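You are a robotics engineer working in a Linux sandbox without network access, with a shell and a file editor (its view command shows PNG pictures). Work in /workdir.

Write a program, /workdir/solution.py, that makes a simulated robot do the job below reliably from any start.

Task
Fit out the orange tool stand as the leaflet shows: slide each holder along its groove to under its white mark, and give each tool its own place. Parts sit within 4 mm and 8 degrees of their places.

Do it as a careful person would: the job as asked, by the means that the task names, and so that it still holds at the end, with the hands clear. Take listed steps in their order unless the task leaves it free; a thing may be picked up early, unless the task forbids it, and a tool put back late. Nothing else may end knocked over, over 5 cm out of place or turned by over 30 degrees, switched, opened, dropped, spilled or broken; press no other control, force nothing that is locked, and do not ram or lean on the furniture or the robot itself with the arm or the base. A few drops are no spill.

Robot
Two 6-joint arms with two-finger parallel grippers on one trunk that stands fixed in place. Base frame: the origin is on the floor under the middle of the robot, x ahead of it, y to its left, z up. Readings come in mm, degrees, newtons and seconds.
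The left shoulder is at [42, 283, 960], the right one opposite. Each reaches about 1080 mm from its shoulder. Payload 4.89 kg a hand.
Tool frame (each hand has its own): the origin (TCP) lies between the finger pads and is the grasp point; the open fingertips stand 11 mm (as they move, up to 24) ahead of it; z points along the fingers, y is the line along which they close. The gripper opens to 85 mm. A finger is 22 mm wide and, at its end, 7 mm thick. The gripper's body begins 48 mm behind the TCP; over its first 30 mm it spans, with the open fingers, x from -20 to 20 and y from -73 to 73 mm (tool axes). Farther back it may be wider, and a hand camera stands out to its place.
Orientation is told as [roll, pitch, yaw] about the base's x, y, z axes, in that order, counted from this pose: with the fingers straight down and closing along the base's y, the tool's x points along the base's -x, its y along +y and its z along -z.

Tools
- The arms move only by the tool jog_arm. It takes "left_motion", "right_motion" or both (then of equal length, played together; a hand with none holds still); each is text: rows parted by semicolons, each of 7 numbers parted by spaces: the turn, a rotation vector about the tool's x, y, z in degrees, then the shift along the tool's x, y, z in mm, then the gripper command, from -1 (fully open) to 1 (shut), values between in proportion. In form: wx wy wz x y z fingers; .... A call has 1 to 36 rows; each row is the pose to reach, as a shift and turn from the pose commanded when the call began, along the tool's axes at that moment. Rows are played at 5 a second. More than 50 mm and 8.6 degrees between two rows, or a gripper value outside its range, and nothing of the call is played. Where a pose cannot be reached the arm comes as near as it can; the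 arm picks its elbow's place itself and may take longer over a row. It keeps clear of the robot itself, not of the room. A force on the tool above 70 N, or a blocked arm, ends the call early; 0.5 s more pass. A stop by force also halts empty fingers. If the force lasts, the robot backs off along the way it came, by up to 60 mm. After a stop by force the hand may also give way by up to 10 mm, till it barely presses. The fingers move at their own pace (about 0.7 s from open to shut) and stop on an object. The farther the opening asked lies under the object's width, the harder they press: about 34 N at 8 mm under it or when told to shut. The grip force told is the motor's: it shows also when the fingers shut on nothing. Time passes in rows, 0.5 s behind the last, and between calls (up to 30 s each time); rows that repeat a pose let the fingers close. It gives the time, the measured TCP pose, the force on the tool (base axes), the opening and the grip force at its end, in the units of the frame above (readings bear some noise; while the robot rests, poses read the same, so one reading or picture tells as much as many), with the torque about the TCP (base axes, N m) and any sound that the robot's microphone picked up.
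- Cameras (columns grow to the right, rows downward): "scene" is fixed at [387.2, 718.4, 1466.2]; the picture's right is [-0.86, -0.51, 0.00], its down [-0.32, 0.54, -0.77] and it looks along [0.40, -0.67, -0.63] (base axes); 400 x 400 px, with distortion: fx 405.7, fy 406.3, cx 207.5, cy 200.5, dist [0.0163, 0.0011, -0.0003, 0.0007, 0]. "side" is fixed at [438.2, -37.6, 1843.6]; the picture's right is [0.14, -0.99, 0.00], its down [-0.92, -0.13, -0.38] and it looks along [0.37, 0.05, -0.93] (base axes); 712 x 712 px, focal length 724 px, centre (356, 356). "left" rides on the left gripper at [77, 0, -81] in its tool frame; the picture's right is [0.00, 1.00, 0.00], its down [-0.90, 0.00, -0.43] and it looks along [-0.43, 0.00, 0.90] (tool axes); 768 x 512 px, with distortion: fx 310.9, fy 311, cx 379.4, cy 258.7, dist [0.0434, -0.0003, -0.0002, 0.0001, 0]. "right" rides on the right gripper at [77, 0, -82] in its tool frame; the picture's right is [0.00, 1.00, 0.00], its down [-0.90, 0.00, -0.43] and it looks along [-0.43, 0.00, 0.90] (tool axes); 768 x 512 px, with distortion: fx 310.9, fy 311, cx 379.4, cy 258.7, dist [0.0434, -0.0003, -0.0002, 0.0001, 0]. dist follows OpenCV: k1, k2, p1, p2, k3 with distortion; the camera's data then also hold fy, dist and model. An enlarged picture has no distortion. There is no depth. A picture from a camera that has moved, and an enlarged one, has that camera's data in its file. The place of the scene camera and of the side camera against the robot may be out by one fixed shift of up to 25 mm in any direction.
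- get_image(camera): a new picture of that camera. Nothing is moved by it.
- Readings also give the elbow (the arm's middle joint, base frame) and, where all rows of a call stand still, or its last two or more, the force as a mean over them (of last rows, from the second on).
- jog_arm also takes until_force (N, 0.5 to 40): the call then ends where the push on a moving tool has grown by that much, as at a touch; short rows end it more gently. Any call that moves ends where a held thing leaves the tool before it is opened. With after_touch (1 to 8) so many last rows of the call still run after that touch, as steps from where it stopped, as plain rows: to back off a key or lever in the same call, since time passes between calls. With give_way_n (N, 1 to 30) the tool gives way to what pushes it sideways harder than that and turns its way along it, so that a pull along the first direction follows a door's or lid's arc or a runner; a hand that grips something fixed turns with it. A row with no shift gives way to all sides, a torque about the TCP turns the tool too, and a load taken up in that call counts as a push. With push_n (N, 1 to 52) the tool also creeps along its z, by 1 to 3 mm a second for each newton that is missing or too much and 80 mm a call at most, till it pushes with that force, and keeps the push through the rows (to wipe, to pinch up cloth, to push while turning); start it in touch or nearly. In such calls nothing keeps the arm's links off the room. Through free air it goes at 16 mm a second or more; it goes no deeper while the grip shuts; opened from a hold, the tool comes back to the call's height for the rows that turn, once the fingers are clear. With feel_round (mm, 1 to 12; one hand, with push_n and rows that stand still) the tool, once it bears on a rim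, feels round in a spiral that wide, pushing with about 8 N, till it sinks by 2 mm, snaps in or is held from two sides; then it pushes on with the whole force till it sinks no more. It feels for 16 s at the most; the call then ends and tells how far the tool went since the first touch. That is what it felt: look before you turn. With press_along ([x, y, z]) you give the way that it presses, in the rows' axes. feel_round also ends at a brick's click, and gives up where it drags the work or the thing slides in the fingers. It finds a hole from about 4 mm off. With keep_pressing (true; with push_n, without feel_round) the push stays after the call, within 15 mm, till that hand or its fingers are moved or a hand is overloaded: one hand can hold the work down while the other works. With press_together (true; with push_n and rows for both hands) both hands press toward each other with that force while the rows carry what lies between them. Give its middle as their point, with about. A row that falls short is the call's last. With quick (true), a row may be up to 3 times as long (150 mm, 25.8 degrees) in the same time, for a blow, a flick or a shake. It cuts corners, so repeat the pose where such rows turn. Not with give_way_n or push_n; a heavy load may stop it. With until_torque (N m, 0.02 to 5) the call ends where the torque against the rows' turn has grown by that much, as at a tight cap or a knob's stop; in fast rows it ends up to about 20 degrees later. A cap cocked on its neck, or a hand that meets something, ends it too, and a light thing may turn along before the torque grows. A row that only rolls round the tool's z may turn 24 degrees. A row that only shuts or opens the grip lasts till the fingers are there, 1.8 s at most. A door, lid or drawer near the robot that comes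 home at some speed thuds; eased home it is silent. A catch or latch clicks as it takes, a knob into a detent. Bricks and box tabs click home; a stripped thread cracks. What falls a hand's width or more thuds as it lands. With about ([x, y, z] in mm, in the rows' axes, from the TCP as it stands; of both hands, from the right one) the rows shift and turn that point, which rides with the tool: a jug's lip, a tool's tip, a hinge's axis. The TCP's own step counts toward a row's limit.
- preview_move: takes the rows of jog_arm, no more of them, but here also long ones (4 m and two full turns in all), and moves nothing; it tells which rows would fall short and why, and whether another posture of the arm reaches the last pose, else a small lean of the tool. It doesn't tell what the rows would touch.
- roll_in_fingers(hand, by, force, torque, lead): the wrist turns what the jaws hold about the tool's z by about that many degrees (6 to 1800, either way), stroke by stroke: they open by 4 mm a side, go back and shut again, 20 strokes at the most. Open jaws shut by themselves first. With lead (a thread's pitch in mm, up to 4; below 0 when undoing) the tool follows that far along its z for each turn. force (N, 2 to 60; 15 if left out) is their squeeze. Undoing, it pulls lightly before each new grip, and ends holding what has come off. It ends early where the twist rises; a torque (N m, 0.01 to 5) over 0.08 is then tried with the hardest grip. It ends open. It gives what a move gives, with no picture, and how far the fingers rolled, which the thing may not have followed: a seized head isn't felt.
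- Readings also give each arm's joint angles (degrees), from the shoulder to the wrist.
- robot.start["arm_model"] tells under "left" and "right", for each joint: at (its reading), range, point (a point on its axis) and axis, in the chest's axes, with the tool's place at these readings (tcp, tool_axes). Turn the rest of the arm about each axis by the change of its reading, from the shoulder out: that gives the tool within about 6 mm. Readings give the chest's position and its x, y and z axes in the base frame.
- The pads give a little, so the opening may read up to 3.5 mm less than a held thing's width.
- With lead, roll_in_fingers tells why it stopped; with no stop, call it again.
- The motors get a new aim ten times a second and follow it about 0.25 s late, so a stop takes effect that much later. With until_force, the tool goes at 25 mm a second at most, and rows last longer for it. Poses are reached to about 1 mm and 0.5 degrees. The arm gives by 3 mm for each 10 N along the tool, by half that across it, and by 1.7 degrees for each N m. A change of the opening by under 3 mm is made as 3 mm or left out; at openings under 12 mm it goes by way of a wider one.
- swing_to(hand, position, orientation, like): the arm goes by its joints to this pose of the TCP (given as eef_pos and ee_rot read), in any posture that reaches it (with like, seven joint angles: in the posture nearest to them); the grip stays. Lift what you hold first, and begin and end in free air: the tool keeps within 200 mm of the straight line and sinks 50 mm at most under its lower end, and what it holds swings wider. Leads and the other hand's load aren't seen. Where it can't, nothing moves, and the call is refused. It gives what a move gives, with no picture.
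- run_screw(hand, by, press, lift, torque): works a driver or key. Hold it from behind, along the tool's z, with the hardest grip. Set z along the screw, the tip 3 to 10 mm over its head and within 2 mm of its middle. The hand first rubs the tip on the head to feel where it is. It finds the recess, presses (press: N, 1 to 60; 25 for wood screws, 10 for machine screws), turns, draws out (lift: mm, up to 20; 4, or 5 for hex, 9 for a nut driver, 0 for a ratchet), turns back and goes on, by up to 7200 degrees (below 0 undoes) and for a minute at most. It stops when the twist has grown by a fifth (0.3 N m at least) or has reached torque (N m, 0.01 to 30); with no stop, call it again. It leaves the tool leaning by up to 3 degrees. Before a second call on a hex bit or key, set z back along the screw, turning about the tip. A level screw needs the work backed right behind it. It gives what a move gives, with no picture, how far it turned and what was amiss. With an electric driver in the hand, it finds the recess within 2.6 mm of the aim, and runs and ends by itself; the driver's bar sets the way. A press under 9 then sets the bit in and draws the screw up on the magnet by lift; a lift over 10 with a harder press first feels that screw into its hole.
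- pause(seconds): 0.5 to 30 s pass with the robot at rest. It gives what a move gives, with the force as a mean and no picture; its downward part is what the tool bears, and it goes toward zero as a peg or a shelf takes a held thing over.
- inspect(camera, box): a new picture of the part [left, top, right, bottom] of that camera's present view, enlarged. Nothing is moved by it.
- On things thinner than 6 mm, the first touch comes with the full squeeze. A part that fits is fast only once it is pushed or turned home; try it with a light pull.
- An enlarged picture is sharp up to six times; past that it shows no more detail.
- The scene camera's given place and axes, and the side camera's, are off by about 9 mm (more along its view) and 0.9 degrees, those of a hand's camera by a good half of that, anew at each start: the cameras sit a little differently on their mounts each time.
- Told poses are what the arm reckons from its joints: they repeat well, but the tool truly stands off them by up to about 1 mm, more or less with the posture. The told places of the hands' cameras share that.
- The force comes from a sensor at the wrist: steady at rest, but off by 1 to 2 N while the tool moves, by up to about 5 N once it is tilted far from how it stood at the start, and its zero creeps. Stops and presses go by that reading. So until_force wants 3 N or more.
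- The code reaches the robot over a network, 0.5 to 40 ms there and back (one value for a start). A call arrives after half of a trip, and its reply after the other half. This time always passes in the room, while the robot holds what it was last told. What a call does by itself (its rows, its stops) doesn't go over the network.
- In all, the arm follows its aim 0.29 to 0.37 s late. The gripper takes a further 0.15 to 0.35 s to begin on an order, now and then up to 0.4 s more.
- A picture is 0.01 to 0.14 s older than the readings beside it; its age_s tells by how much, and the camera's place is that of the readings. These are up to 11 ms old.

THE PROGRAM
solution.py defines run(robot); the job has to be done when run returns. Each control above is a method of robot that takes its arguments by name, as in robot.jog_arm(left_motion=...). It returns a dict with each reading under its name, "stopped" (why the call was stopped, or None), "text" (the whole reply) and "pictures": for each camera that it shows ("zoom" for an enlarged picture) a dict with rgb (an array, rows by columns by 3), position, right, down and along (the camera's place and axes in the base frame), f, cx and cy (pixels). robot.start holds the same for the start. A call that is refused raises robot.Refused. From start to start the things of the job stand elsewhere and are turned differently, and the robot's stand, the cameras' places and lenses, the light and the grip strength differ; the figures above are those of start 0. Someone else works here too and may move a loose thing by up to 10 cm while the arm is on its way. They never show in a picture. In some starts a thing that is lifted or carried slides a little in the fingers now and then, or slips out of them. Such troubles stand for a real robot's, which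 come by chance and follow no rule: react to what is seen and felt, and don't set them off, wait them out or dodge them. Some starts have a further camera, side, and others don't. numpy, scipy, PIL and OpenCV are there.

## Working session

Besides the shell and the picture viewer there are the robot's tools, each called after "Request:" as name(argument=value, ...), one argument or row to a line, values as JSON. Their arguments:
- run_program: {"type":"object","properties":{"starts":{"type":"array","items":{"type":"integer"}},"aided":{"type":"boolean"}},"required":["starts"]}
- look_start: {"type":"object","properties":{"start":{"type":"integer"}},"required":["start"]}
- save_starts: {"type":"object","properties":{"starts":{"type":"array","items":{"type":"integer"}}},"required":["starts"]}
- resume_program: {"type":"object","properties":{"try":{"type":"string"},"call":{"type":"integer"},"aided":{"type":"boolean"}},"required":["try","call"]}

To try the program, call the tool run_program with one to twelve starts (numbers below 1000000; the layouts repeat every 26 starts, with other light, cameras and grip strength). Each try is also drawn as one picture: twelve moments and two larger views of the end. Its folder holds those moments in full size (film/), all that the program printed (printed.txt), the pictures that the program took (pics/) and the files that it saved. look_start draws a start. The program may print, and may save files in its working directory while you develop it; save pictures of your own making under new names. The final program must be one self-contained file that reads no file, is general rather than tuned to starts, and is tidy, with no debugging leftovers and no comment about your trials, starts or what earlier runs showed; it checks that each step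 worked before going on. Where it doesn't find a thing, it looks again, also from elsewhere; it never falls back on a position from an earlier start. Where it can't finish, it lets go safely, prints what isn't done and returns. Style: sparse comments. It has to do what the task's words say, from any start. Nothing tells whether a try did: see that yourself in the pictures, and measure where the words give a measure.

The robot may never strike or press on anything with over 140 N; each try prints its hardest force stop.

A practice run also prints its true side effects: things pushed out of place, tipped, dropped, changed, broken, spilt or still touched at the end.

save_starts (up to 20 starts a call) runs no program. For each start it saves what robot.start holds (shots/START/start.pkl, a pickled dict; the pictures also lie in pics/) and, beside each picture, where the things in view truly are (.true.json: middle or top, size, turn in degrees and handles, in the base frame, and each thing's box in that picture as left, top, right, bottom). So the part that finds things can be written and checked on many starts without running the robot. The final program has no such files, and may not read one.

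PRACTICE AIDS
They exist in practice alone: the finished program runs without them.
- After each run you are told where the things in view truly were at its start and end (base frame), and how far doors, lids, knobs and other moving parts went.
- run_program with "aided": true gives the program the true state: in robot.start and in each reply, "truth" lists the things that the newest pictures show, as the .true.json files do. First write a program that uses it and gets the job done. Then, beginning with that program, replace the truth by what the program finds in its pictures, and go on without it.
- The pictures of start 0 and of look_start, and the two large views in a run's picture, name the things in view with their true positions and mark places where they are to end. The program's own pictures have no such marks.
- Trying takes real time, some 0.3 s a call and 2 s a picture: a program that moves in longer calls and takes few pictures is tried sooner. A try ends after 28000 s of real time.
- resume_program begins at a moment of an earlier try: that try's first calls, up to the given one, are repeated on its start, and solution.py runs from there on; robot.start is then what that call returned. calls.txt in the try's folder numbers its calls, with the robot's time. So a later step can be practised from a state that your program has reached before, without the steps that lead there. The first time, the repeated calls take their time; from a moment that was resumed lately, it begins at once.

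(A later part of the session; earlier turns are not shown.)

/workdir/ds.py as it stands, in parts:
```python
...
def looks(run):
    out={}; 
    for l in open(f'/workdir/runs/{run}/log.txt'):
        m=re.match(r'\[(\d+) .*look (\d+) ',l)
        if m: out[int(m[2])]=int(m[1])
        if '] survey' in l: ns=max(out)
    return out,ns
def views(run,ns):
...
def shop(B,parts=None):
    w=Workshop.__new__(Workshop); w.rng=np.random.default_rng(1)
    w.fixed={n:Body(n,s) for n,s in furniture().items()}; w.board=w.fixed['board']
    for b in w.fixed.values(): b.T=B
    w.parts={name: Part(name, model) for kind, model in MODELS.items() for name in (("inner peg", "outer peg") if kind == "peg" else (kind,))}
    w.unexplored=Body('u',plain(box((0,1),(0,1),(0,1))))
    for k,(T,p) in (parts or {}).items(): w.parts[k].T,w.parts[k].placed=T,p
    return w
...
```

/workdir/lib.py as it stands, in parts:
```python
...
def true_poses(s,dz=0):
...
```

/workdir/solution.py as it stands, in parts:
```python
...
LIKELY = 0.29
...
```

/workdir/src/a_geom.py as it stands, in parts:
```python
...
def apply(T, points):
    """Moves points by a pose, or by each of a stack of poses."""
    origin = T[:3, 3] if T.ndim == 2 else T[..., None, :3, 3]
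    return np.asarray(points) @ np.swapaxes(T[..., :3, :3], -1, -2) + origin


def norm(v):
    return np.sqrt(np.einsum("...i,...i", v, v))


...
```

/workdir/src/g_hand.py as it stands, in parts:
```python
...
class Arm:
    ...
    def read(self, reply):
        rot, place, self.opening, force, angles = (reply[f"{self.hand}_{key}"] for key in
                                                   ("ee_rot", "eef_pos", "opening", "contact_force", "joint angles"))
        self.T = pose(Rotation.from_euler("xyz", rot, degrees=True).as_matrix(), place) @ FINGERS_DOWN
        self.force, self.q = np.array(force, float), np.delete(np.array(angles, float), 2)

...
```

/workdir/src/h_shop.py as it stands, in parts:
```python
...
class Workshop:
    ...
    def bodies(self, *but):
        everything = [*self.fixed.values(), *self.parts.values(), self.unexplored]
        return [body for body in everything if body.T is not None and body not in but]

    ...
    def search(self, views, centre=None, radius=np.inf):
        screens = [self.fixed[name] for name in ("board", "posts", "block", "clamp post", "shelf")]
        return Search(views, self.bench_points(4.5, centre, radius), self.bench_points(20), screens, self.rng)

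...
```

```bash
cd /workdir; cat ds.py dev_log.py su.py lg.sh mall.sh; cat t44.py; cat build.py
```

```text
exec(open('/workdir/lib.py').read())
import re
def looks(run):
    out={}; 
    for l in open(f'/workdir/runs/{run}/log.txt'):
        m=re.match(r'\[(\d+) .*look (\d+) ',l)
        if m: out[int(m[2])]=int(m[1])
        if '] survey' in l: ns=max(out)
    return out,ns
def views(run,ns):
    L,n0=looks(run); M={}
    for n in range(n0+1,max(L)+1):
        s=pickle.load(open(f'/workdir/runs/{run}/v{n:03d}.pkl','rb')); M.setdefault(s['hand'],s['mount']); B=s['board']
        if len(M)==2: break
    V=[]
    for n in ns:
        s=shot(run,n); s['view'].mount=M.get(s['hand'],s['mount']); s['view'].n=n; V.append(s['view'])
    return V,B
def shop(B,parts=None):
    w=Workshop.__new__(Workshop); w.rng=np.random.default_rng(1)
    w.fixed={n:Body(n,s) for n,s in furniture().items()}; w.board=w.fixed['board']
    for b in w.fixed.values(): b.T=B
    w.parts={name: Part(name, model) for kind, model in MODELS.items() for name in (("inner peg", "outer peg") if kind == "peg" else (kind,))}
    w.unexplored=Body('u',plain(box((0,1),(0,1),(0,1))))
    for k,(T,p) in (parts or {}).items(): w.parts[k].T,w.parts[k].placed=T,p
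    return w
def state(run,n): return pickle.load(open(f'/workdir/runs/{run}/v{n:03d}.pkl','rb'))['parts']
import time as _time, pickle as _pickle, traceback as _tb
np.set_printoptions(precision=2, suppress=True, linewidth=200)
_LOG = open('log.txt', 'w', buffering=1)
_S = dict(t=0, calls=0, pics=0, shop=None)
def log(*a): print(f"[{_S['calls']} t{_S['t']:.0f} c{_time.process_time():.0f}]", *a, file=_LOG)
def six(T): return np.r_[np.degrees(rotvec(T)), T[:3, 3]]
class _Robot:
    def __init__(self, r): self.r, self.start, self.Refused = r, r.start, r.Refused
    def __getattr__(self, n):
        def call(**k):
            try: rep = getattr(self.r, n)(**k)
            except self.r.Refused as e:
                log('   REFUSED', n, str(e)[:300], k if n == 'swing_to' else ''); raise
            _S['calls'] += 1; _S['t'] = rep.get('t', _S['t'])
            if n == 'jog_arm' and (rep['stopped'] or 'until_force' in k):
                h = 'left' if 'left_motion' in k else 'right'
                log('   jog', h[0], k.get('until_force'), 'F', np.array(rep[h + '_contact_force']), 'op', rep[h + '_opening'], str(rep['stopped'])[:70], np.array(rep[h + '_joint angles']) if 'blocked' in str(rep['stopped']) else '')
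            for line in rep['text'].split('\n'):
                if 'leant' in line or 'struck' in line or 'microphone' in line or 'sound' in line: log('   TEXT', line)
            if n == 'swing_to': log('   swing', np.array(k['like']), np.array(rep[k['hand'] + '_joint angles']) - k['like'], rep['stopped'])
            if n == 'jog_arm' and rep.get('sound'): log('   sound', rep['sound'])
            return rep
        return call
def _wrap(cls, name, before=None, after=None):
    f = getattr(cls, name) if cls else globals()[name]
    def g(*a, **k):
        keep = before(*a, **k) if before else None
        try: r = f(*a, **k)
        except Trouble as e:
            log('  !', name, e); raise
        if after: after(keep, r, *a, **k)
        return r
    if cls: setattr(cls, name, g)
    else: globals()[name] = g
def _save(keep, v, arm, *a, **k):
    _S['pics'] += 1; w = _S['shop']
    _pickle.dump(dict(png=cv2.imencode('.png', v.rgb)[1], f=v.f, c=v.centre, balls=v.balls, hand=arm.hand, mount=v.mount.copy(), T=arm.T, q=arm.q, opening=arm.opening,
        load=arm.load and arm.load.name, hold=arm.hold, board=w.board.T, parts={n: (p.T, p.placed) for n, p in w.parts.items()}), open(f"v{_S['pics']:03d}.pkl", 'wb'))
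    log('   look', _S['pics'], arm.hand[0])
_wrap(Arm, 'look', None, _save)
_S['fits'] = []
_wrap(Fit, '__init__', None, lambda k, r, fit, *a, **kw: _S.__setitem__('fits', _S['fits'][-40:] + [fit]))
def _ag(n=1): return ' '.join(f'{f.agreement:.2f}/{f.seen:.0f}' for f in _S['fits'][-n:])
def _st(T): return six(inv(_S['shop'].board.T) @ T)
_wrap(Workshop, 'survey', None, lambda k, r, w: log('survey', six(w.board.T), six(w.left.mount), six(w.right.mount), '\n' + '\n'.join(f'     {n} {None if p.T is None else p.middle}' for n, p in w.parts.items())))
_wrap(Workshop, 'sight_load', lambda w, arm, v: (arm.hold, _S['fits'].clear()), lambda k, r, w, arm, v: log('  hold', six(arm.hold @ inv(k[0])), len(_S['fits']), f"{_S['fits'][0].agreement:.2f} best {max(f.agreement for f in _S['fits']):.2f}/{_S['fits'][0].seen:.0f}"))
_wrap(Workshop, 'sight_board', None, lambda k, r, w, v, near: log('  board', apply(r @ inv(w.board.T), near) - near, _ag()))
_wrap(Workshop, 'sight_holder', lambda *a: _S['fits'].clear(), lambda k, r, w, v, b, near: log('  holder', b.name, None if r is None else round((inv(w.board.T) @ b.T)[1, 3] - MARKS[b.name][0], 1), len(_S['fits']) - 1, f"{_S['fits'][1].agreement:.2f} best {max(f.agreement for f in _S['fits'][1:]):.2f}/{_S['fits'][1].seen:.0f}"))
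_wrap(Arm, 'feel', lambda arm, d: (arm.T, _S['t']), lambda k, r, arm, d: log('  feel', arm.T[:3, 3] - k[0][:3, 3], f"{_S['t'] - k[1]:.0f} s", arm.force))
_wrap(Hang, 'runs_true', None, lambda k, r, s, w, arm: log('  true', r, apply(inv(s.support.T) @ s.part.T, (0, 0, NECK)) - (0, s.mouth, s.groove), _st(s.part.T)[:3]))
_wrap(Fitter, 'let_go', lambda w, arm, *a: log('  let_go', arm.load.name, _st(arm.T @ arm.hold)[3:]))
_wrap(Workshop, 'confirm', lambda w, v, p: p.T, lambda k, r, w, v, p: log('  confirm', p.name, six(inv(k) @ p.T), f'{Fit([v], p.shape, p.T, freedoms(), w.bodies(p), (0.5,)).agreement:.2f}'))
_wrap(Workshop, 'seek', lambda w, p: log(' seek', p.name), lambda k, r, w, p: log(' found', p.name, p.middle, _st(p.T)))
_wrap(Search, 'find', None, lambda k, r, s, m, *a, **kw: log('   find', [n for n, p in _S['shop'].parts.items() if p.model is m][0], f'{r[0]:.2f}'))
_wrap(Fitter, 'take', lambda w, p: log(' take', p.part.name, p.arm.hand, f'cost {p.cost:.1f} w {p.width}', 'z', (p.part.T @ p.hand)[:3, 2], 'x', (p.part.T @ p.hand)[:3, 0]), lambda k, r, w, p: log('  held', p.arm.opening, p.arm.force))
_wrap(Fitter, 'set_down', lambda w, arm, *a: (arm.load, log(' set_down'))[0], lambda k, r, w, arm, *a: log('  put', k.name, k.middle, _st(k.T)))
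_wrap(Fitter, 'bring', lambda w, arm, s: log(' bring'), lambda k, r, w, arm, s: log('  at z', arm.T[:3, 2], 'x', arm.T[:3, 0]))
_wrap(Fitter, 'push', lambda w, p, pt, way, o: (p.T, log(' push', p.name, way))[0], lambda k, r, w, p, *a: log('  pushed', p.T[:3, 3] - k[:3, 3]))
_wrap(Fitter, 'check', None, lambda k, r, w, s: log(' check', s.part.name, s.error(), np.array(s.part.off(s.goal)), _ag()))
_wrap(Fitter, 'do', lambda w, s: log('DO', s.part.name))
_wrap(Fitter, '__init__', None, lambda k, r, w, robot: _S.__setitem__('shop', w))
_run = run
def run(robot):
    try: _run(_Robot(robot))
    except Exception:
        log(_tb.format_exc()); raise
    finally: log('end')
_wrap(None, 'handover', None, lambda k, r, w, g, p: log(' handover', g.hand, r[0], f'cost {r[1].cost:.1f}', r[1].hand[:3, 3], r[1].hand[:3, 2], r[1].start, r[2]))
_wrap(Fitter, 'grasp', None, lambda k, r, w, p: log('  grasped', p.arm.hand, p.arm.opening, p.arm.force))

_wrap(Arm, 'arrived', None, lambda k, r, arm, reply, T: None if r or reply['stopped'] else log('   SHORT', np.array(apart(T, arm.T)), arm.q, reply['text'][:300].replace('\n', ' | ')))
exec(open('/workdir/mock.py').read().split("if __"+"name__")[0])
def setup(s):
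    B,P=layout(s); r=Mock(s); w=Sim(r); w.robot=r; w.B,w.P,w.out=B,P,[]; w.survey(); return w
def restore(run,n):
    s=shot(run,n); r=Mock(int(run.split('start')[1])%26); w=Sim(r); w.robot=r; w.B,w.P,w.out=s['board'],{k:T for k,(T,_) in s['parts'].items()},[]; w.survey()
    for k,(_,p) in s['parts'].items(): w.parts[k].placed=p
    arm=w.left if s['hand']=='left' else w.right
    for a in w.arms:
        a.q=s['q'] if a is arm else a.rest; a.T=a.aim=r.T[a.hand]=tool_poses(a.hand,a.q)[0]; r.r[a.hand+'_joint angles']=np.insert(a.q,2,0)
    arm.opening=arm.asked=s['opening']
    if s['load']: arm.load,arm.hold=w.parts[s['load']],s['hold']; arm.asked-=11; r.width[arm.hand]=s['opening']+1.5
    return w,arm,s
#!/bin/bash
# lg.sh run from to [exclude]
awk -v a=$2 -v b=$3 '{n=substr($1,2)+0; if($1~/^\[/ && n>=a && n<=b) print}' runs/$1/log.txt | grep -v "${4:-zzzz}" | grep -v "   ! take\|   ! confirm\|jog . 6 F.*None" | sed 's/| t:.*//; s/stopped in row \([0-9]*\) ([a-z ]*): the force.*/stop \1/; s/stopped in row \([0-9]*\) ([a-z ]*)/stop \1/; s/ t[0-9]* c[0-9]*\]//; s/  */ /g; s/\[ /[/g' | cut -c1-140
#!/bin/bash
cd /workdir; printf '%s\n' "$@" | OMP_NUM_THREADS=1 xargs -P 2 -I{} sh -c 'timeout 900 python3 mock.py {} > /tmp/mock_{}.txt 2>&1'; for s in "$@"; do (head -1 /tmp/mock_$s.txt; tail -n +2 /tmp/mock_$s.txt | tail -4) | cut -c1-${W:-700}; done
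exec(open('/workdir/ds.py').read())
def case(run,ns,name,P,radius=60,known=True,**k):
    V,B=views(run,ns); w=shop(B,state(run,ns[-1]) if known else None); part=w.parts[name]; part.T=None
    S=w.search(V,np.array(P,float),radius); others=[b for b in w.bodies(part) if not isinstance(b,Part) or b.placed]
    out=[]
    for kw in dict(fallen=True),dict(fallen=True,heaped=True):
        t=time.time(); sc,ag,T=S.find(part.model,others,**kw); out.append(T)
        print(run,name,ns,kw.get('heaped',False),f'{sc:.2f} {ag:.2f} {time.time()-t:.1f}s',None if T is None else (apply(T,part.shape.middle),T[2,:3]))
    if T is not None: ims.extend(cv2.copyMakeBorder(i,0,250-i.shape[0],0,250-i.shape[1],0) for i in [support(v,part.shape,T,size=250) for v in S.views[:3]])
ims=[]
if __name__=='__main__':
  case('033_start17',[18,19,20],'pocket',(785,-345,740))
  case('033_start17',[20,22,26],'pocket',(785,-345,740))
  case('033_start23',[5,6,8],'silver centre',(725,235,740),100)
  case('033_start23',[5,6,8],'black centre',(725,235,740),100)
  case('033_start17',[39,47,49],'silver centre',(680,235,740),100)
  case('033_start19',[85,86,87],'silver centre',(717,178,740),100)
  case('032_start6',[73,74,75],'outer peg',(778,-106,740))
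  case('033_start17',[18,19,20],'silver centre',(785,-345,740))
  mont(ims,'/tmp/m.png',6)
import glob,sys
src=''.join(open(f).read() for f in sorted(glob.glob('/workdir/src/[a-k]_*.py')))
for extra in sys.argv[1:]: src+='\n\n'+open(extra).read()
open('/workdir/solution.py','w').write(src)
print(len(src.splitlines()),'lines')
```

```bash
cd /workdir; cat mock.py; cat lib.py | head -80; ls runs/033_start23 | head -30; du -sh runs
```

```text
exec(open('/workdir/lib.py').read())
class Mock:
    def __init__(self,s=0):
        self.start=pickle.load(open(f'/workdir/shots/{s}/start.pkl','rb')); self.r={k:v for k,v in self.start.items() if k!='pictures'}; self.width={h:0 for h in HANDS}; self.rows=0; self.calls=0; self.bad=[]
        self.T={h:pose(Rotation.from_euler('xyz',self.r[h+'_ee_rot'],degrees=True).as_matrix(),self.r[h+'_eef_pos'])@FINGERS_DOWN for h in HANDS}
    def jog_arm(self,**k):
        h='left' if 'left_motion' in k else 'right'; rows=np.array([list(map(float,r.split())) for r in k[h+'_motion'].split(';')]); self.rows+=len(rows)+2.5; self.calls+=1
        P=self.T[h]@twists(rows[:,:6]); prev=self.T[h]
        for T in P:
            d,a=apart(prev,T); prev=T
            if d>50 or a>8.6: raise RuntimeError(f'row too long {d} {a}')
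        q=joints(h,P,np.sign(self.r[h+'_joint angles'][5]))
        if np.isnan(q).any():
            global LEAST_BEND; LEAST_BEND-=1; q=joints(h,P,np.sign(self.r[h+'_joint angles'][5])); LEAST_BEND+=1
        if np.isnan(q).any(): self.bad.append('unreachable')
        T=self.T[h]=P[-1]; r=self.r
        r[h+'_eef_pos']=T[:3,3]; r[h+'_ee_rot']=Rotation.from_matrix((T@inv(FINGERS_DOWN))[:3,:3]).as_euler('xyz',degrees=True)
        if not np.isnan(q[-1,0]): r[h+'_joint angles']=np.insert(q[-1],2,0)
        o=42.5*(1-rows[-1,6]); r[h+'_opening']=max(o,self.width[h]-1.5); r['stopped']=None
        return r
    class Refused(Exception): pass
    def swing_to(self,hand,position,orientation,like):
        r=self.r; self.calls+=1; self.rows+=10; self.swings=getattr(self,'swings',0)+1
        r[hand+'_eef_pos'],r[hand+'_ee_rot'],r[hand+'_joint angles']=position,orientation,like; self.T[hand]=tool_poses(hand,np.delete(like,2))[0]; r['stopped']=None; return r
def layout(s):
    P={}; pegs=['inner peg','outer peg']
    for n,T in true_poses(s):
        if n=='peg':
            if any(apart(P[k],T)[0]<5 for k in P if 'peg' in k): continue
            n=pegs.pop(0)
        P[n]=T
    return true_stand(s),P
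class Sim(Fitter):
    def survey(self):
        for b in self.fixed.values(): b.T=self.B
        for n,p in self.parts.items(): p.T=self.P.get(n)
        self.choose_rests()
    def confirm(self,*a): pass
    def sight_load(self,arm,v): arm.load.T=arm.T@arm.hold
    def sight_board(self,v,near): return self.board.T
    def sight_holder(self,v,h,near): return h.T
    def check(self,step):
        if isinstance(step,Hang): step.part.move(self.board.T@hung(step.part.name,(inv(self.board.T)@step.part.T)[1,3]))
    def seek(self,p): raise Trouble(f'no {p.name}')
    def grasp(self,p):
        self.robot.width[p.arm.hand]=p.width; self.out.append(f'{"H" if p.arm.other.load else p.part.name.split()[0]}:{p.arm.hand[0]}{p.cost:.0f}{"f" if p.arm.q[4]<0 else ""}'); super().grasp(p)
    def let_go(self,arm,*a):
        self.robot.width[arm.hand]=0; super().let_go(arm,*a)
        if arm.q[4]<0: self.out.append('f')
    def set_down(self,arm,*a):
        p=arm.load; super().set_down(arm,*a); self.out.append(f'>{apply(inv(self.B),p.middle)[:2].astype(int)}')
    def recover(self,t): self.out.append('?'+str(t)[4:40]+'?'); super().recover(t)
    def push(self,*a):
        super().push(*a); self.out.append('push')
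Arm.look=lambda *a,**k: None
Arm.feel=lambda self,d: self.line(shift(45*d)@self.aim)
def _lower(self,shop,arm):
    tool=self.sight(shop,arm); arm.reach(tool(shift(0,0,self.depth+6)@self.place)); arm.line(tool(self.place),5)
Lower.deliver=_lower
def simulate(B,P,tag):
    global print
    r=Mock(tag if isinstance(tag,int) else 0); w=Sim(r); w.robot=r; w.B,w.P,w.out=B,P,[]; t=time.time(); _p=print
    print=lambda *a: w.out.append('!!'+str(a[0]).split('because')[-1]) if 'is not up' not in a[0] else None
    try: w.fit_out()
    except Trouble as e: w.out.append('CRASH '+str(e))
    finally:
        print=_p; print(tag,f'{time.time()-t:.0f}s sim{r.rows/5:.0f} calls{r.calls}',' '.join(w.out),set(r.bad) or '', 'LEFT',[n for n,p in w.parts.items() if not p.placed],flush=True)
    return w
if __name__=='__main__':
    for s in map(int,sys.argv[1:]): simulate(*layout(s),s)
import glob,json,sys,time,os
for _f in sorted(glob.glob('/workdir/src/[a-k]_*.py')): exec(compile(open(_f).read(),_f,'exec'))
from mont import mont
MODELS=models(); SHAPES={k:m.shape for k,m in MODELS.items()}
np.set_printoptions(precision=2,suppress=True,linewidth=200)
def picture(f):
    j=json.load(open(f[:-4]+'.json')); j['rgb']=cv2.imread(f)[...,::-1]; return j
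def overlay(view,shape,T,others=(),crop=True,size=500,flip=True):
    im=(255*(view.rgb[...,::-1]/255.)**0.7).astype(np.uint8).copy()
    i=shape.visible(apply(inv(T),view.T[:3,3])); P=apply(T,shape.points[i]); P=P[view.shows(P,others)]
    px=view.project(P)
    lo=np.maximum(px.min(0)-15,0).astype(int) if crop and len(px) else np.zeros(2,int); hi=np.minimum(px.max(0)+15,view.size).astype(int) if crop and len(px) else view.size
    s=size/max(hi-lo); im=cv2.resize(im[lo[1]:hi[1],lo[0]:hi[0]],None,fx=s,fy=s,interpolation=cv2.INTER_CUBIC)
    for p in (px-lo+0.5)*s-0.5: cv2.circle(im,(int(p[0]*16),int(p[1]*16)),14,(0,255,0),-1,cv2.LINE_AA,4)
    return im[::-1,::-1].copy() if flip else im
def six(T): return np.r_[np.degrees(rotvec(T)),T[:3,3]]
import pickle,tr
def survey(run):
    d=pickle.load(open(glob.glob(f'/workdir/runs/{run}/survey.pkl')[0],'rb')); M=d['mounts']; V=[]
    for v in d['views']:
        T=v['told']; V.append(View(dict(rgb=cv2.imdecode(v['png'],1),f=v['f'],cx=v['c'][0],cy=v['c'][1],right=T[:3,0],down=T[:3,1],along=T[:3,2],position=T[:3,3]),T@inv(CAMERA),M[v['hand']],v['balls']))
    return V,M,d['board']
def truth(s):
    d={}
    for k in (s%26,s%26+26,s%26+52,s%26+78):
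        for t in tr.truth(k):
            if not any(o['name']==t['name'] and np.abs(np.subtract(o['centre'],t['centre'])).max()<4 for o in d.values()): d[(t['name'],tuple(t['centre']))]=t
    if s%26==5: d['x']=dict(name='silver cone centre',centre=[963,269,780],yaw=-88)
    return list(d.values())
def true_stand(s):
    t=[t for t in truth(s) if 'disc' in t['name']][0]; c=t['centre']; return shift(c[0],c[1],740)@turn(EZ,t['yaw']+90)@shift(95,365,0)
STARTS=range(26)
NAMES={'beech tool rack':'beech rack','walnut centre rack':'walnut rack','slatwall peg':'peg','black slatwall pocket':'pocket','red bradawl':'red tool','green scriber':'green tool','blue file':'blue tool','silver cone centre':'silver centre','black cup centre':'black centre','gold ring centre':'gold centre','small sanding disc':'disc','yellow tape roll':'tape','small cork block':'cork block'}
def true_poses(s,dz=0):
    out=[]
    for t in truth(s):
        n=NAMES.get(t['name'])
        if not n: continue
        R=turn(EZ,t['yaw']+90)
        if n=='peg': R=R@turn(EY,-5.4)
        if 'tool' in n: R=R@turn(EY,-90)@turn(EZ,90)
        if n=='cork block': R=R@turn(EZ,-90)@turn(EX,90)@turn(EZ,90)
        if n=='disc': R=R@turn(EY,-90)
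        out.append((n,shift(np.array(t['centre'])+[0,0,dz])@R@shift(-SHAPES[n].middle)))
    return out
def support(view,shape,T,others=(),size=300,flip=True):
    im=(255*(view.rgb[...,::-1]/255.)**0.7).astype(np.uint8).copy()
    m=Match(view,shape,T,others,1.25)
    if len(m.index)<2: return np.zeros((size,size,3),np.uint8)
    c=m.pull(apply(T,m.points),0.5)[2]; px=m.pixels
    lo=np.maximum(px.min(0)-15,0).astype(int); hi=np.minimum(px.max(0)+15,view.size).astype(int)
    s=size/max(hi-lo); im=cv2.resize(im[lo[1]:hi[1],lo[0]:hi[0]],None,fx=s,fy=s,interpolation=cv2.INTER_CUBIC)
    for p,k in zip((px-lo+0.5)*s-0.5,c): cv2.circle(im,(int(p[0]*16),int(p[1]*16)),20,(0,int(255*min(1,1.5*k)),int(255*min(1,2-2*k))),-1,cv2.LINE_AA,4)
    if flip: im=im[::-1,::-1].copy()
    cv2.putText(im,f'{m.weight@c/m.weight.sum():.2f} {m.weight.sum():.0f}',(3,14),0,0.5,(255,255,0),1)
    return im
def topview(bodies,B,balls=None,scale=0.62,label=''):
    W,H=int(1100*scale),int(560*scale); im=np.full((H,W,3),255,np.uint8)
    px=lambda P: np.int32(np.c_[(600-P[:,1])*scale,(260-P[:,0])*scale])
    for b in bodies:
        for so in b.shape.solids:
            P=apply(inv(B)@b.T,so.corners); cv2.polylines(im,[cv2.convexHull(px(P))],True,(0,0,200) if isinstance(b,Part) else (90,90,90),1,cv2.LINE_AA)
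        if isinstance(b,Part): cv2.putText(im,b.name[:3],tuple(map(int,px(apply(inv(B)@b.T,b.shape.middle)[None])[0])),0,0.35,(200,0,0),1)
    if balls is not None:
        P=apply(inv(B),balls[:,:3])
        for p,r in zip(px(P),balls[:,3]): cv2.circle(im,tuple(map(int,p)),int(r*scale),(0,160,0),1)
    cv2.putText(im,label,(3,14),0,0.5,(0,0,0),1)
    return im
def shot(run,n):
    v=pickle.load(open(glob.glob(f'/workdir/runs/{run}*/v{n:03d}.pkl')[0],'rb')); T=v['T']
    v['view']=View(dict(rgb=cv2.imdecode(v['png'],1),f=v['f'],cx=v['c'][0],cy=v['c'][1],right=T[:3,0],down=T[:3,1],along=T[:3,2],position=T[:3,3]),v['T'],v['mount'],v['balls'])
    return v
calls.txt
film
film.png
log.txt
pics
printed.txt
solution.py
v001.pkl
v002.pkl
v003.pkl
v004.pkl
v005.pkl
v006.pkl
v007.pkl
v008.pkl
v009.pkl
v010.pkl
v011.pkl
v012.pkl
v013.pkl
v014.pkl
v015.pkl
v016.pkl
v017.pkl
v018.pkl
v019.pkl
v020.pkl
v021.pkl
v022.pkl
v023.pkl
4.1G	runs
```

```bash
cd /workdir; df -h . | tail -1; cat > t45.py <<'EOF'
exec(open('/workdir/ds.py').read())
for run in sys.argv[1:]:
    L,n0=looks(run); V,B=views(run,range(1,n0+1)); w=shop(B); t=time.time(); w.unexplored.T=None
    S=w.search(V); out=[]
    tp=true_poses(int(run.split('start')[1]))
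    for part in w.parts.values():
        find=S.find(part.model,w.bodies()); tag=''
        if find.score<0.45:
            f=S.find(part.model,w.bodies(),fallen=True)
            if f.sure and f.score>find.score: find=f; tag='F'
        part.T=find.T if find.score>LIKELY else None
        d=[norm(apply(T,part.shape.middle)-part.middle) for n,T in tp if n in part.name] if part.T is not None else []
        e=min(d) if d else -1
        if e>3 or e<0 or tag or find.score<0.45: out.append(f'{part.name}{tag} {find.score:.2f}/{find.agreement:.2f} e{e:.0f}')
    print(run,n0,f'{time.time()-t:.0f}s',out,flush=True)
EOF
ls -d runs/03[23]* | xargs -n1 basename | OMP_NUM_THREADS=1 xargs -P2 -n 7 python3 t45.py
```

```text
/dev/vda        252G  5.9G   76G   8% /
032_start10 14 47s ['disc 0.37/0.58 e0', 'gold centre 0.45/0.64 e1', 'silver centre 0.32/0.64 e1']
033_start16 13 49s ['disc 0.29/0.55 e2', 'pocket 0.45/0.56 e2']
033_start17 13 31s ['gold centre 0.42/0.76 e1', 'silver centre 0.42/0.73 e0']
032_start11 14 44s ['beech rack 0.45/0.65 e1']
033_start19 14 33s ['disc 0.41/0.71 e1']
032_start12 13 30s []
033_start21 14 36s ['gold centre 0.39/0.63 e2']
032_start6 13 36s ['silver centre 0.42/0.64 e0']
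033_start22 14 37s ['silver centre 0.35/0.67 e1']
032_start7 14 39s ['disc 0.41/0.69 e1']
033_start23 17 42s ['black centreF 0.58/0.64 e1', 'silver centreF 0.62/0.63 e1']
032_start8 14 39s ['disc 0.38/0.81 e0', 'silver centre 0.38/0.70 e1']
033_start14 14 36s ['gold centre 0.33/0.62 e1']
```

```bash
cd /workdir; for r in runs/03[23]*; do awk '/ take /{n=$5" "$6} /  held/{if(n~/tool/) printf "%s ",$5} /jog . 3 F/{if(n~/tool/){for(i=1;i<=NF;i++) if($i=="op") o=$(i+1)}} /let_go/{if(n~/tool/) printf "(%s) ",o}' $r/log.txt; echo $r; done; grep -n "DO red tool\|DO green tool\|DO blue tool" runs/033_start22/log.txt | head
```

```text
24.8 (24.8) 24.8 (24.8) 24.8 (24.8) runs/032_start10
25.0 (25.0) 25.0 (25.0) 25.0 (25.0) runs/032_start11
25.3 (24.9) 24.9 (24.9) 24.9 (24.9) runs/032_start12
24.9 (21.6) 24.9 (24.9) 24.9 (24.9) runs/032_start6
24.7 (24.7) 24.7 (24.7) 24.7 (24.7) runs/032_start7
24.8 (24.8) 24.8 (24.8) 24.8 (24.8) 24.8 (24.8) runs/032_start8
24.8 (24.8) 24.8 (24.8) 24.8 (24.8) runs/033_start14
24.8 (24.8) 24.8 (24.8) 24.8 (24.8) runs/033_start16
24.8 (24.8) 24.8 (24.8) 24.8 (24.8) runs/033_start17
24.8 (24.8) 24.8 (24.8) 24.8 (24.8) 24.8 (24.5) 24.8 (24.8) runs/033_start19
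24.9 (24.9) 24.9 (24.9) 24.9 (24.9) runs/033_start21
24.8 (24.8) 24.8 (24.8) 25.2 (21.6) 24.8 (24.8) runs/033_start22
25.0 (25.0) 25.4 (25.0) runs/033_start23
296:[264 t595 c113] DO blue tool
319:[286 t641 c115] DO green tool
342:[306 t680 c116] DO red tool
397:[360 t767 c128] DO red tool
408:[365 t780 c130] DO red tool
586:[492 t1020 c147] DO blue tool
591:[493 t1020 c147] DO green tool
596:[494 t1020 c147] DO red tool
```

```bash
cd /workdir; cat src/a_geom.py src/b_stand.py | head -275
```

```text
"""Fits out the slatwall tool stand in the order of its leaflet. Lengths in mm, angles in degrees."""
import contextlib
import copy
import functools
import itertools
from typing import NamedTuple

import cv2
import numpy as np
from scipy.optimize import least_squares
from scipy.sparse.csgraph import dijkstra
from scipy.spatial import ConvexHull
from scipy.spatial.distance import cdist
from scipy.spatial.transform import Rotation

HANDS = ("left", "right")
EX, EY, EZ = np.eye(3)


# ---------------------------------------------------------------- frames

def pose(R=None, p=(0, 0, 0)):
    T = np.eye(4)
    if R is not None:
        T[:3, :3] = R
    T[:3, 3] = p
    return T


def shift(x, y=None, z=None):
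    return pose(None, x if y is None else (x, y, z))


def turn(axis, degrees):
    return pose(cv2.Rodrigues(np.radians(degrees) * np.asarray(axis, float))[0])


def twist(v):
    """Pose from a rotation vector in radians and a shift."""
    return pose(cv2.Rodrigues(np.array(v[:3], float))[0], v[3:])


def twists(v):
    """Poses from rows of a rotation vector in degrees and a shift."""
    T = np.tile(np.eye(4), (len(v), 1, 1))
    T[:, :3, :3], T[:, :3, 3] = Rotation.from_rotvec(v[:, :3], degrees=True).as_matrix(), v[:, 3:]
    return T


def rotvec(R):
    return Rotation.from_matrix(R[:3, :3]).as_rotvec()


def inv(T):
    return np.linalg.inv(T)


def apply(T, points):
    """Moves points by a pose, or by each of a stack of poses."""
    origin = T[:3, 3] if T.ndim == 2 else T[..., None, :3, 3]
    return np.asarray(points) @ np.swapaxes(T[..., :3, :3], -1, -2) + origin


def norm(v):
    return np.sqrt(np.einsum("...i,...i", v, v))


def unit(v):
    return np.asarray(v, float) / np.maximum(norm(v), 1e-9)[..., None]


def angle(a, b):
    return np.degrees(np.arccos(np.clip(unit(a) @ unit(b), -1, 1)))


def apart(A, B):
    """Distance and angle between two poses."""
    cos = (np.sum(A[:3, :3] * B[:3, :3]) - 1) / 2
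    return norm(A[:3, 3] - B[:3, 3]), np.degrees(np.arccos(np.clip(cos, -1, 1)))


def blend(A, B, n):
    """n poses on the straight way from A (left out) to B."""
    w = rotvec(A[:3, :3].T @ B[:3, :3])
    return [pose(A[:3, :3] @ cv2.Rodrigues(w * s)[0], A[:3, 3] + s * (B[:3, 3] - A[:3, 3]))
            for s in np.arange(1, n + 1) / n]


def swing(a, b):
    """The least turn that takes direction a to direction b."""
    axis = np.cross(a, b)
    if norm(axis) < 1e-9:
        axis = np.cross(a, EX if abs(a[0]) < 0.9 else EY)
    return turn(unit(axis), angle(a, b))


# ---------------------------------------------------------------- shapes

class Solid:
    """A convex body with its faces, its edges and a bounding box or cylinder."""

    def __init__(self, points, frame=np.eye(4), round_=False):
        local = np.asarray(points, float)
        self.corners = apply(frame, local)
        hull = ConvexHull(self.corners)
        faces = hull.equations
        self.planes = np.unique(faces.round(3), axis=0)
        self.edges = []
        for i, (triangle, others) in enumerate(zip(hull.simplices, hull.neighbors)):
            for k, j in enumerate(others):
                if j > i and faces[i, :3] @ faces[j, :3] < 0.9999:
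                    self.edges.append((*np.delete(triangle, k), faces[i, :3], faces[j, :3]))
        low, high = local.min(0), local.max(0)
        self.frame, self.half, self.round = frame @ shift((low + high) / 2), (high - low) / 2, round_
        if round_:
            self.half[:2] = self.half[:2].max()


def box(x, y, z, frame=np.eye(4)):
    return Solid(list(itertools.product(x, y, z)), frame)


def ring(radius, z, sides=24):
    a = np.arange(sides) * 2 * np.pi / sides
    return np.c_[radius * np.cos(a), radius * np.sin(a), np.full(sides, float(z))]


def lathe(*profile, sides=24, frame=np.eye(4)):
    return Solid(np.vstack([ring(r, z, sides) for r, z in profile]), frame, True)


def outline(x, y, z, radius):
    """A level rectangle with rounded corners."""
    points = []
    for k, (i, j) in enumerate([(1, 1), (0, 1), (0, 0), (1, 0)]):
        a = np.radians(90 * k + np.linspace(0, 90, 5))
        middle = np.array([x[i] - radius * (2 * i - 1), y[j] - radius * (2 * j - 1), z])
        points.append(middle + radius * np.c_[np.cos(a), np.sin(a), 0 * a])
    return np.vstack(points)


class Shape:
    """Convex solids and closed lines on their faces, sampled along the edges. Plain solids show no edges;
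    the lines of an orange shape run clockwise round its orange."""

    def __init__(self, solids, lines=(), spacing=3.0, plain=(), orange=False):
        self.solids, self.orange = list(solids) + list(plain), orange
        corners, edges = [], []
        for solid in solids:
            edges += [(a + len(corners), b + len(corners), m, n) for a, b, m, n in solid.edges]
            corners += list(solid.corners)
        for points, normal in lines:
            k = len(corners)
            edges += [(k + i, k + (i + 1) % len(points), normal, normal) for i in range(len(points) - (len(points) == 2))]
            corners += list(points)
        self.corners = np.array(corners, float)
        self.extent = np.vstack([s.corners for s in self.solids])
        self.low, self.high = self.extent.min(0), self.extent.max(0)
        self.middle = (self.low + self.high) / 2
        self.radius = norm(self.extent - self.middle).max()
        if not edges:
            return
        a, b, m, n = (np.array(column) for column in zip(*edges))
        length = norm(self.corners[b] - self.corners[a])
        count = np.ceil(length / spacing).astype(int)
        edge = np.repeat(np.arange(len(a)), count)
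        self.share = np.concatenate([(np.arange(c) + 0.5) / c for c in count])[:, None]
        self.ends = a[edge], b[edge]
        self.points = self.corners[a[edge]] * (1 - self.share) + self.corners[b[edge]] * self.share
        self.along = unit(self.corners[b] - self.corners[a])[edge]
        self.normals = m[edge].astype(float), n[edge].astype(float)
        bend = np.sum(m * n, axis=1)[edge]
        self.sharp = (bend < 0.8) | (bend > 0.99999)
        self.weight = (length / count)[edge] / spacing
        m, n = self.normals
        self.weight[self.contains(self.points + 0.2 * m - 0.1 * n) | self.contains(self.points + 0.2 * n - 0.1 * m)] = 0

    def contains(self, points):
        return np.any([np.all(points @ s.planes[:, :3].T + s.planes[:, 3] < 0, axis=-1) for s in self.solids], axis=0)

    def distance(self, points):
        """Signed distance from the solids' bounds."""
        least = np.inf
        for solid in self.solids:
            local = np.abs((points - solid.frame[:3, 3]) @ solid.frame[:3, :3])
            if solid.round:
                local[..., 0] = local[..., 1] = np.hypot(local[..., 0], local[..., 1])
            out = (local - solid.half)[..., int(solid.round):]
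            least = np.minimum(least, norm(np.maximum(out, 0)) + np.minimum(out.max(axis=-1), 0))
        return least

    def balls(self):
        """Rows of x, y, z and radius that fill the solids."""
        rows = []
        for solid in self.solids:
            r = np.clip(solid.half.min(), 3.5, 13)
            span = np.maximum(solid.half - 0.8 * r, 0) * (solid.half > 1.05 * r)
            grid = np.array(list(itertools.product(*(np.linspace(-s, s, int(np.ceil(1.3 * s / r)) + 1) for s in span))))
            if solid.round:
                grid[:, :2] *= np.minimum(span[0] / np.maximum(norm(grid[:, :2]), 1e-6), 1)[:, None]
            rows.append(np.c_[apply(solid.frame, grid), np.full(len(grid), r)])
        return np.vstack(rows)

    def hides(self, eye, points, slack=0.4):
        """Which points lie behind or inside this shape, seen from eye (all in its own frame)."""
        hidden = np.zeros(len(points), bool)
        rays = points - eye
        reach = np.clip(rays @ (self.middle - eye) / np.sum(rays * rays, axis=1), 0, 1)
        near = np.flatnonzero(norm(eye + reach[:, None] * rays - self.middle) < self.radius)
        for solid in self.solids if len(near) else ():
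            start = solid.planes[:, :3] @ eye + solid.planes[:, 3] + slack
            rate = rays[near] @ solid.planes[:, :3].T
            rate[np.abs(rate) < 1e-9] = 1e-9
            t = -start / rate
            enter = np.where(rate < 0, t, 0).max(axis=1)
            leave = np.where(rate > 0, t, 1).min(axis=1)
            hidden[near] |= np.maximum(enter, 0) < np.minimum(leave, 1)
        return hidden

    def visible(self, eye):
        """Indices of the edge samples that show from eye."""
        a, b = (np.sum((eye - self.points) * n, axis=1) > 0 for n in self.normals)
        index = np.flatnonzero(np.where(self.sharp, a | b, a ^ b) & (self.weight > 0))
        return index[~self.hides(eye, self.points[index])]


# ---------------------------------------------------------------- the stand and the bench
# The stand's frame lies on the bench under the middle of the board's face: x into the board, y left, z up.

BOARD_END, BOARD_TOP = 230.0, 240.0
BOTTOM_GROOVE, MIDDLE_GROOVE, TOP_GROOVE = GROOVES = 48.7, 126.7, 204.7
MARKS = {"pocket": (-125.0, BOTTOM_GROOVE), "walnut rack": (35.0, MIDDLE_GROOVE), "beech rack": (160.0, TOP_GROOVE),
         "inner peg": (-75.0, TOP_GROOVE), "outer peg": (-178.0, TOP_GROOVE)}
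MARK_CENTRES = np.array([(0, y, z + 20) for y, z in MARKS.values()])
BENCH_LOW, BENCH_HIGH = np.array([-282.0, -451.0]), np.array([205.0, 720.0])


def face_line(y, z):
    return np.array([(0, y[0], z[0]), (0, y[1], z[0]), (0, y[1], z[1]), (0, y[0], z[1])], float), -EX


def board_shape():
    levels = [4.5] + [z + d for z in GROOVES for d in (-2.0, 9.2)] + [BOARD_TOP]
    slats = [face_line((-BOARD_END, BOARD_END), levels[i:i + 2]) for i in range(0, 8, 2)]
    marks = [face_line((y + 11.5, y - 11.5), (z - 6.8, z + 8.1)) for _, y, z in MARK_CENTRES]
    return Shape([], slats + marks, plain=[box((0, 18), (-BOARD_END, BOARD_END), (4, BOARD_TOP))], orange=True)


def plain(*solids):
    return Shape([], plain=solids)


def furniture():
    """What stands fixed around the board."""
    feet = [box((-121, 41), (y - 12, y + 12), (0, 5)) for y in (-195, 195)]
    posts = [box((18, 38), (y - 12, y + 12), (0, 232)) for y in (-195, 195)]
    leaflet = box((0, 60), (-252, 252), (-10, 305), shift(211, 0, 123) @ turn(EY, 27.8))
    holes = [(ring(7.7, 45) + (-46, 346 + y, 0), EZ) for y in (-58, 0, 58)]
    return {"bench": plain(box((-282, 411), (-451, 1400), (-60, 0))),
            "wall": plain(box((435, 600), (-1500, 1500), (0, 1500))),
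            "board": board_shape(),
            "feet": Shape(feet),
            "posts": Shape(posts),
            "shelf": plain(box((208, 460), (-245, 245), (0, 110)), leaflet),
            "block": Shape([box((-66, -26), (261, 431), (0, 45))], holes),
            "disc stand": Shape([box((-115, -75), (-419, -315), (0, 26))]),
            "clamp post": plain(box((-5, 45), (480, 530), (0, 142))),
            "bowl kit": plain(box((-240, -125), (483, 960), (0, 24)), box((-125, -85), (572, 960), (0, 24)),
                              lathe((66, 0), (66, 42), frame=shift(10, 635, 0)), box((-125, 65), (738, 960), (0, 50))),
            "bowl leaflet": plain(box((150, 420), (610, 1100), (0, 300)))}
```

```bash
cd /workdir; for r in runs/03[23]*; do echo -n "$r "; grep "check cork" $r/log.txt | sed 's/.*check cork block//' | tr '\n' ' '; grep -A3 "take cork" $r/log.txt | grep take | sed 's/.*cork block//' | tr '\n' ' '; echo; done | sed 's/  */ /g'; n=$(grep -n "DO cork" runs/033_start23/log.txt | head -1 | cut -d: -f1); sed -n "$n,+45p" runs/033_start23/log.txt | cut -c1-150 | sed 's/  */ /g'
```

```text
runs/032_start10 [ 0.38 0.22 -0.24] [0.5 2.27] 0.81/86 [2.13 0.25 1.09] [2.4 1.81] 0.83/102 right cost 0.7 w 50 z [-0.02 0.26 -0.97] x [ 0.08 -0.96 -0.26] right cost 1.6 w 50 z [ 0.68 0.19 -0.71] x [0.68 0.19 0.71] 
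runs/032_start11 [ 0.25 0. -0.45] [0.51 2.26] 0.81/86 [ 2.29 -0.12 0.58] [2.37 2.17] 0.82/85 right cost 0.5 w 66 z [-0. -0. -1.] x [ 0.96 0.27 -0. ] right cost 1.6 w 50 z [ 0.65 -0.28 -0.71] x [ 0.65 -0.28 0.71] 
runs/032_start12 [-0.24 0.25 -0.53] [0.63 2.06] 0.84/86 [1.1 0.19 0.32] [1.16 1.97] 0.85/87 right cost 0.5 w 50 z [ 0. -0. -1.] x [ 0.23 0.97 -0. ] right cost 1.6 w 50 z [ 0.45 -0.54 -0.71] x [ 0.45 -0.54 0.71] 
runs/032_start6 [ 0.65 0.53 -0.59] [1.03 2.07] 0.82/86 [2.78 0.54 0.64] [2.91 2.03] 0.86/102 right cost 1.9 w 50 z [-0.23 -0.67 -0.71] x [-0.23 -0.67 0.71] 
runs/032_start7 [-0.11 0.81 -0.65] [1.04 2.29] 0.82/86 [1.64 0.66 0.5 ] [1.84 2.19] 0.84/101 right cost 0.6 w 50 z [-0.1 0.24 -0.97] x [ 0.39 -0.88 -0.26] right cost 1.6 w 50 z [ 0.67 0.22 -0.71] x [0.67 0.22 0.71] 
runs/032_start8 [-0.24 0.03 -0.51] [0.57 1.92] 0.84/87 [ 1.11 -0.04 0.33] [1.16 1.74] 0.85/87 right cost 0.5 w 50 z [-0. -0. -1.] x [ 0.42 0.91 -0. ] right cost 1.7 w 50 z [-0.21 -0.67 -0.71] x [-0.21 -0.67 0.71] 
runs/033_start14 [-0.19 0.63 -0.46] [0.8 0.12] 0.76/80 [1.69 0.89 0.9 ] [2.12 2.01] 0.85/102 right cost 0.5 w 50 z [-0. -0. -1.] x [ 0.06 1. -0. ] right cost 1.7 w 50 z [-0.5 0. -0.87] x [-0.87 0.01 0.5 ] 
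runs/033_start16 [-1.39 -0.32 1.7 ] [2.21 6.67] 0.62/86 [ 1.58 -0.97 1.09] [2.15 1.93] 0.78/102 right cost 1.6 w 50 z [-0.2 -0.68 -0.71] x [-0.2 -0.68 0.71] 
runs/033_start17 
runs/033_start19 [0.86 0.13 1.21] [1.49 1.23] 0.81/96 [0.58 0.01 1.15] [1.29 2.03] 0.85/100 right cost 0.5 w 50 z [-0.1 0.7 -0.71] x [ 0.1 -0.7 -0.71] right cost 1.6 w 50 z [ 0.66 0.26 -0.71] x [0.66 0.26 0.71] right cost 0.5 w 66 z [-0. 0. -1.] x [ 0.03 -1. -0. ] left cost 1.8 w 50 z [ 0.19 -0.46 -0.87] x [-0.34 0.8 -0.5 ] 
runs/033_start21 [-0.21 -0.43 -0.23] [0.53 2.46] 0.82/86 [ 1.18 -0.12 0.85] [1.45 2.17] 0.81/89 right cost 0.5 w 66 z [-0. -0. -1.] x [ 0.87 0.49 -0. ] right cost 1.7 w 50 z [-0.15 0.69 -0.71] x [-0.15 0.69 0.71] 
runs/033_start22 [ 1.13 0.4 -0.52] [1.31 2.44] 0.81/84 [2.7 0.57 0.62] [2.83 1.64] 0.84/87 right cost 1.6 w 50 z [ 0.27 0.66 -0.71] x [0.27 0.66 0.71] 
runs/033_start23 [-1.38 0.33 0.07] [1.42 2.44] 0.74/94 [-2.85 0.18 0.32] [2.87 2.71] 0.86/85 right cost 0.5 w 66 z [ 0. 0. -1.] x [0.91 0.42 0. ] right cost 1.6 w 50 z [ 0.57 -0.41 -0.71] x [ 0.57 -0.41 0.71] right cost 1.9 w 50 z [ 0.55 -0.45 -0.71] x [-0.55 0.45 -0.71] 
[89 t251 c60] DO cork block
[89 t251 c60] take cork block right cost 1.6 w 50 z [ 0.57 -0.41 -0.71] x [ 0.57 -0.41 0.71]
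[92 t258 c60] look 27 r
[92 t258 c61] find cork block 0.73
[92 t258 c61] confirm cork block [-0.5 1.07 0.07 -0.24 -0.33 -0.2 ] 0.82
[96 t265 c61] jog r 6 F [-0.3 0.1 -1.7] op 64.0 None 
[99 t270 c61] jog r None F [ 0.8 0. -2.9] op 39.4 stopped in row 4 (right hand): the held thing left the tool; the comma 
[99 t270 c61] ! arrived the cork block left the fingers
[99 t270 c61] ! grasp the cork block left the fingers
[99 t270 c61] ! take the cork block left the fingers
[99 t270 c61] ! do the cork block left the fingers
[99 t270 c61] DO cork block
[101 t272 c61] look 28 r
[101 t272 c61] board [-0.49 -0.17 -0.35] 0.77/335
[101 t272 c61] holder pocket 0.5 1 0.76 best 0.76/178
[101 t272 c61] check pocket [-0. 0.49 0. ] [0.49 0. ] 0.76/178
[101 t272 c61] seek cork block
[103 t274 c61] look 29 r
[103 t274 c62] find cork block 0.68
[105 t277 c62] look 30 r
[105 t277 c63] find cork block 0.72
[105 t277 c63] found cork block [ 696.39 -165.96 753.57] [ 104.45 -37.46 104.44 -232.07 -214.89 14.42]
[105 t277 c63] take cork block right cost 1.9 w 50 z [ 0.55 -0.45 -0.71] x [-0.55 0.45 -0.71]
[108 t286 c63] look 31 r
[108 t286 c64] find cork block 0.67
[108 t286 c64] confirm cork block [ 0.04 1.01 -0.12 -0.34 -0.29 -0.35] 0.74
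[112 t292 c64] jog r 6 F [ 0.8 -0.5 -2.7] op 64.4 None 
[115 t296 c64] grasped right 49.9 [ 0.1 -0.4 -3. ]
[115 t296 c64] held 49.9 [ 0.1 -0.4 -3. ]
[115 t296 c64] bring
[117 t304 c64] at z [ 0.72 -0. -0.69] x [ 0.69 -0. 0.72]
[118 t304 c64] look 32 r
[118 t304 c64] hold [ 0.1 10.02 -0.6 -4.22 0.32 1.36] 2 0.73 best 0.78/90
[118 t304 c64] board [-0.59 0.58 0.46] 0.70/463
[118 t304 c64] holder pocket -0.3 1 0.73 best 0.73/42
[121 t309 c64] jog r 3 F [ 0.4 0.3 -0.6] op 49.9 stopped in row 10 (right hand): the force on the tool changed by as mu 
[123 t311 c64] look 33 r
[123 t311 c64] hold [-0.02 -0.36 0.25 0.63 -0.1 -0.32] 2 0.73 best 0.74/90
[123 t311 c64] board [-0.69 0.86 0.48] 0.51/515
[123 t311 c64] holder pocket -0.4 1 0.70 best 0.70/64
[126 t315 c64] jog r 3 F [ 1.2 0.5 -0.2] op 49.9 stopped in row 10 (right hand): the force on the tool changed by as mu 
[128 t316 c64] look 34 r
[128 t316 c64] hold [-0.59 2.15 -0.8 1.54 0.74 -1.84] 2 0.72 best 0.77/90
[128 t316 c64] board [-0.89 0.95 0.43] 0.50/515
[128 t316 c64] holder pocket -0.9 1 0.90 best 0.90/62
[131 t321 c64] jog r 3 F [ 1.4 0.1 -1.1] op 49.9 stopped in row 7 (right hand): the force on the tool changed by as muc 
```

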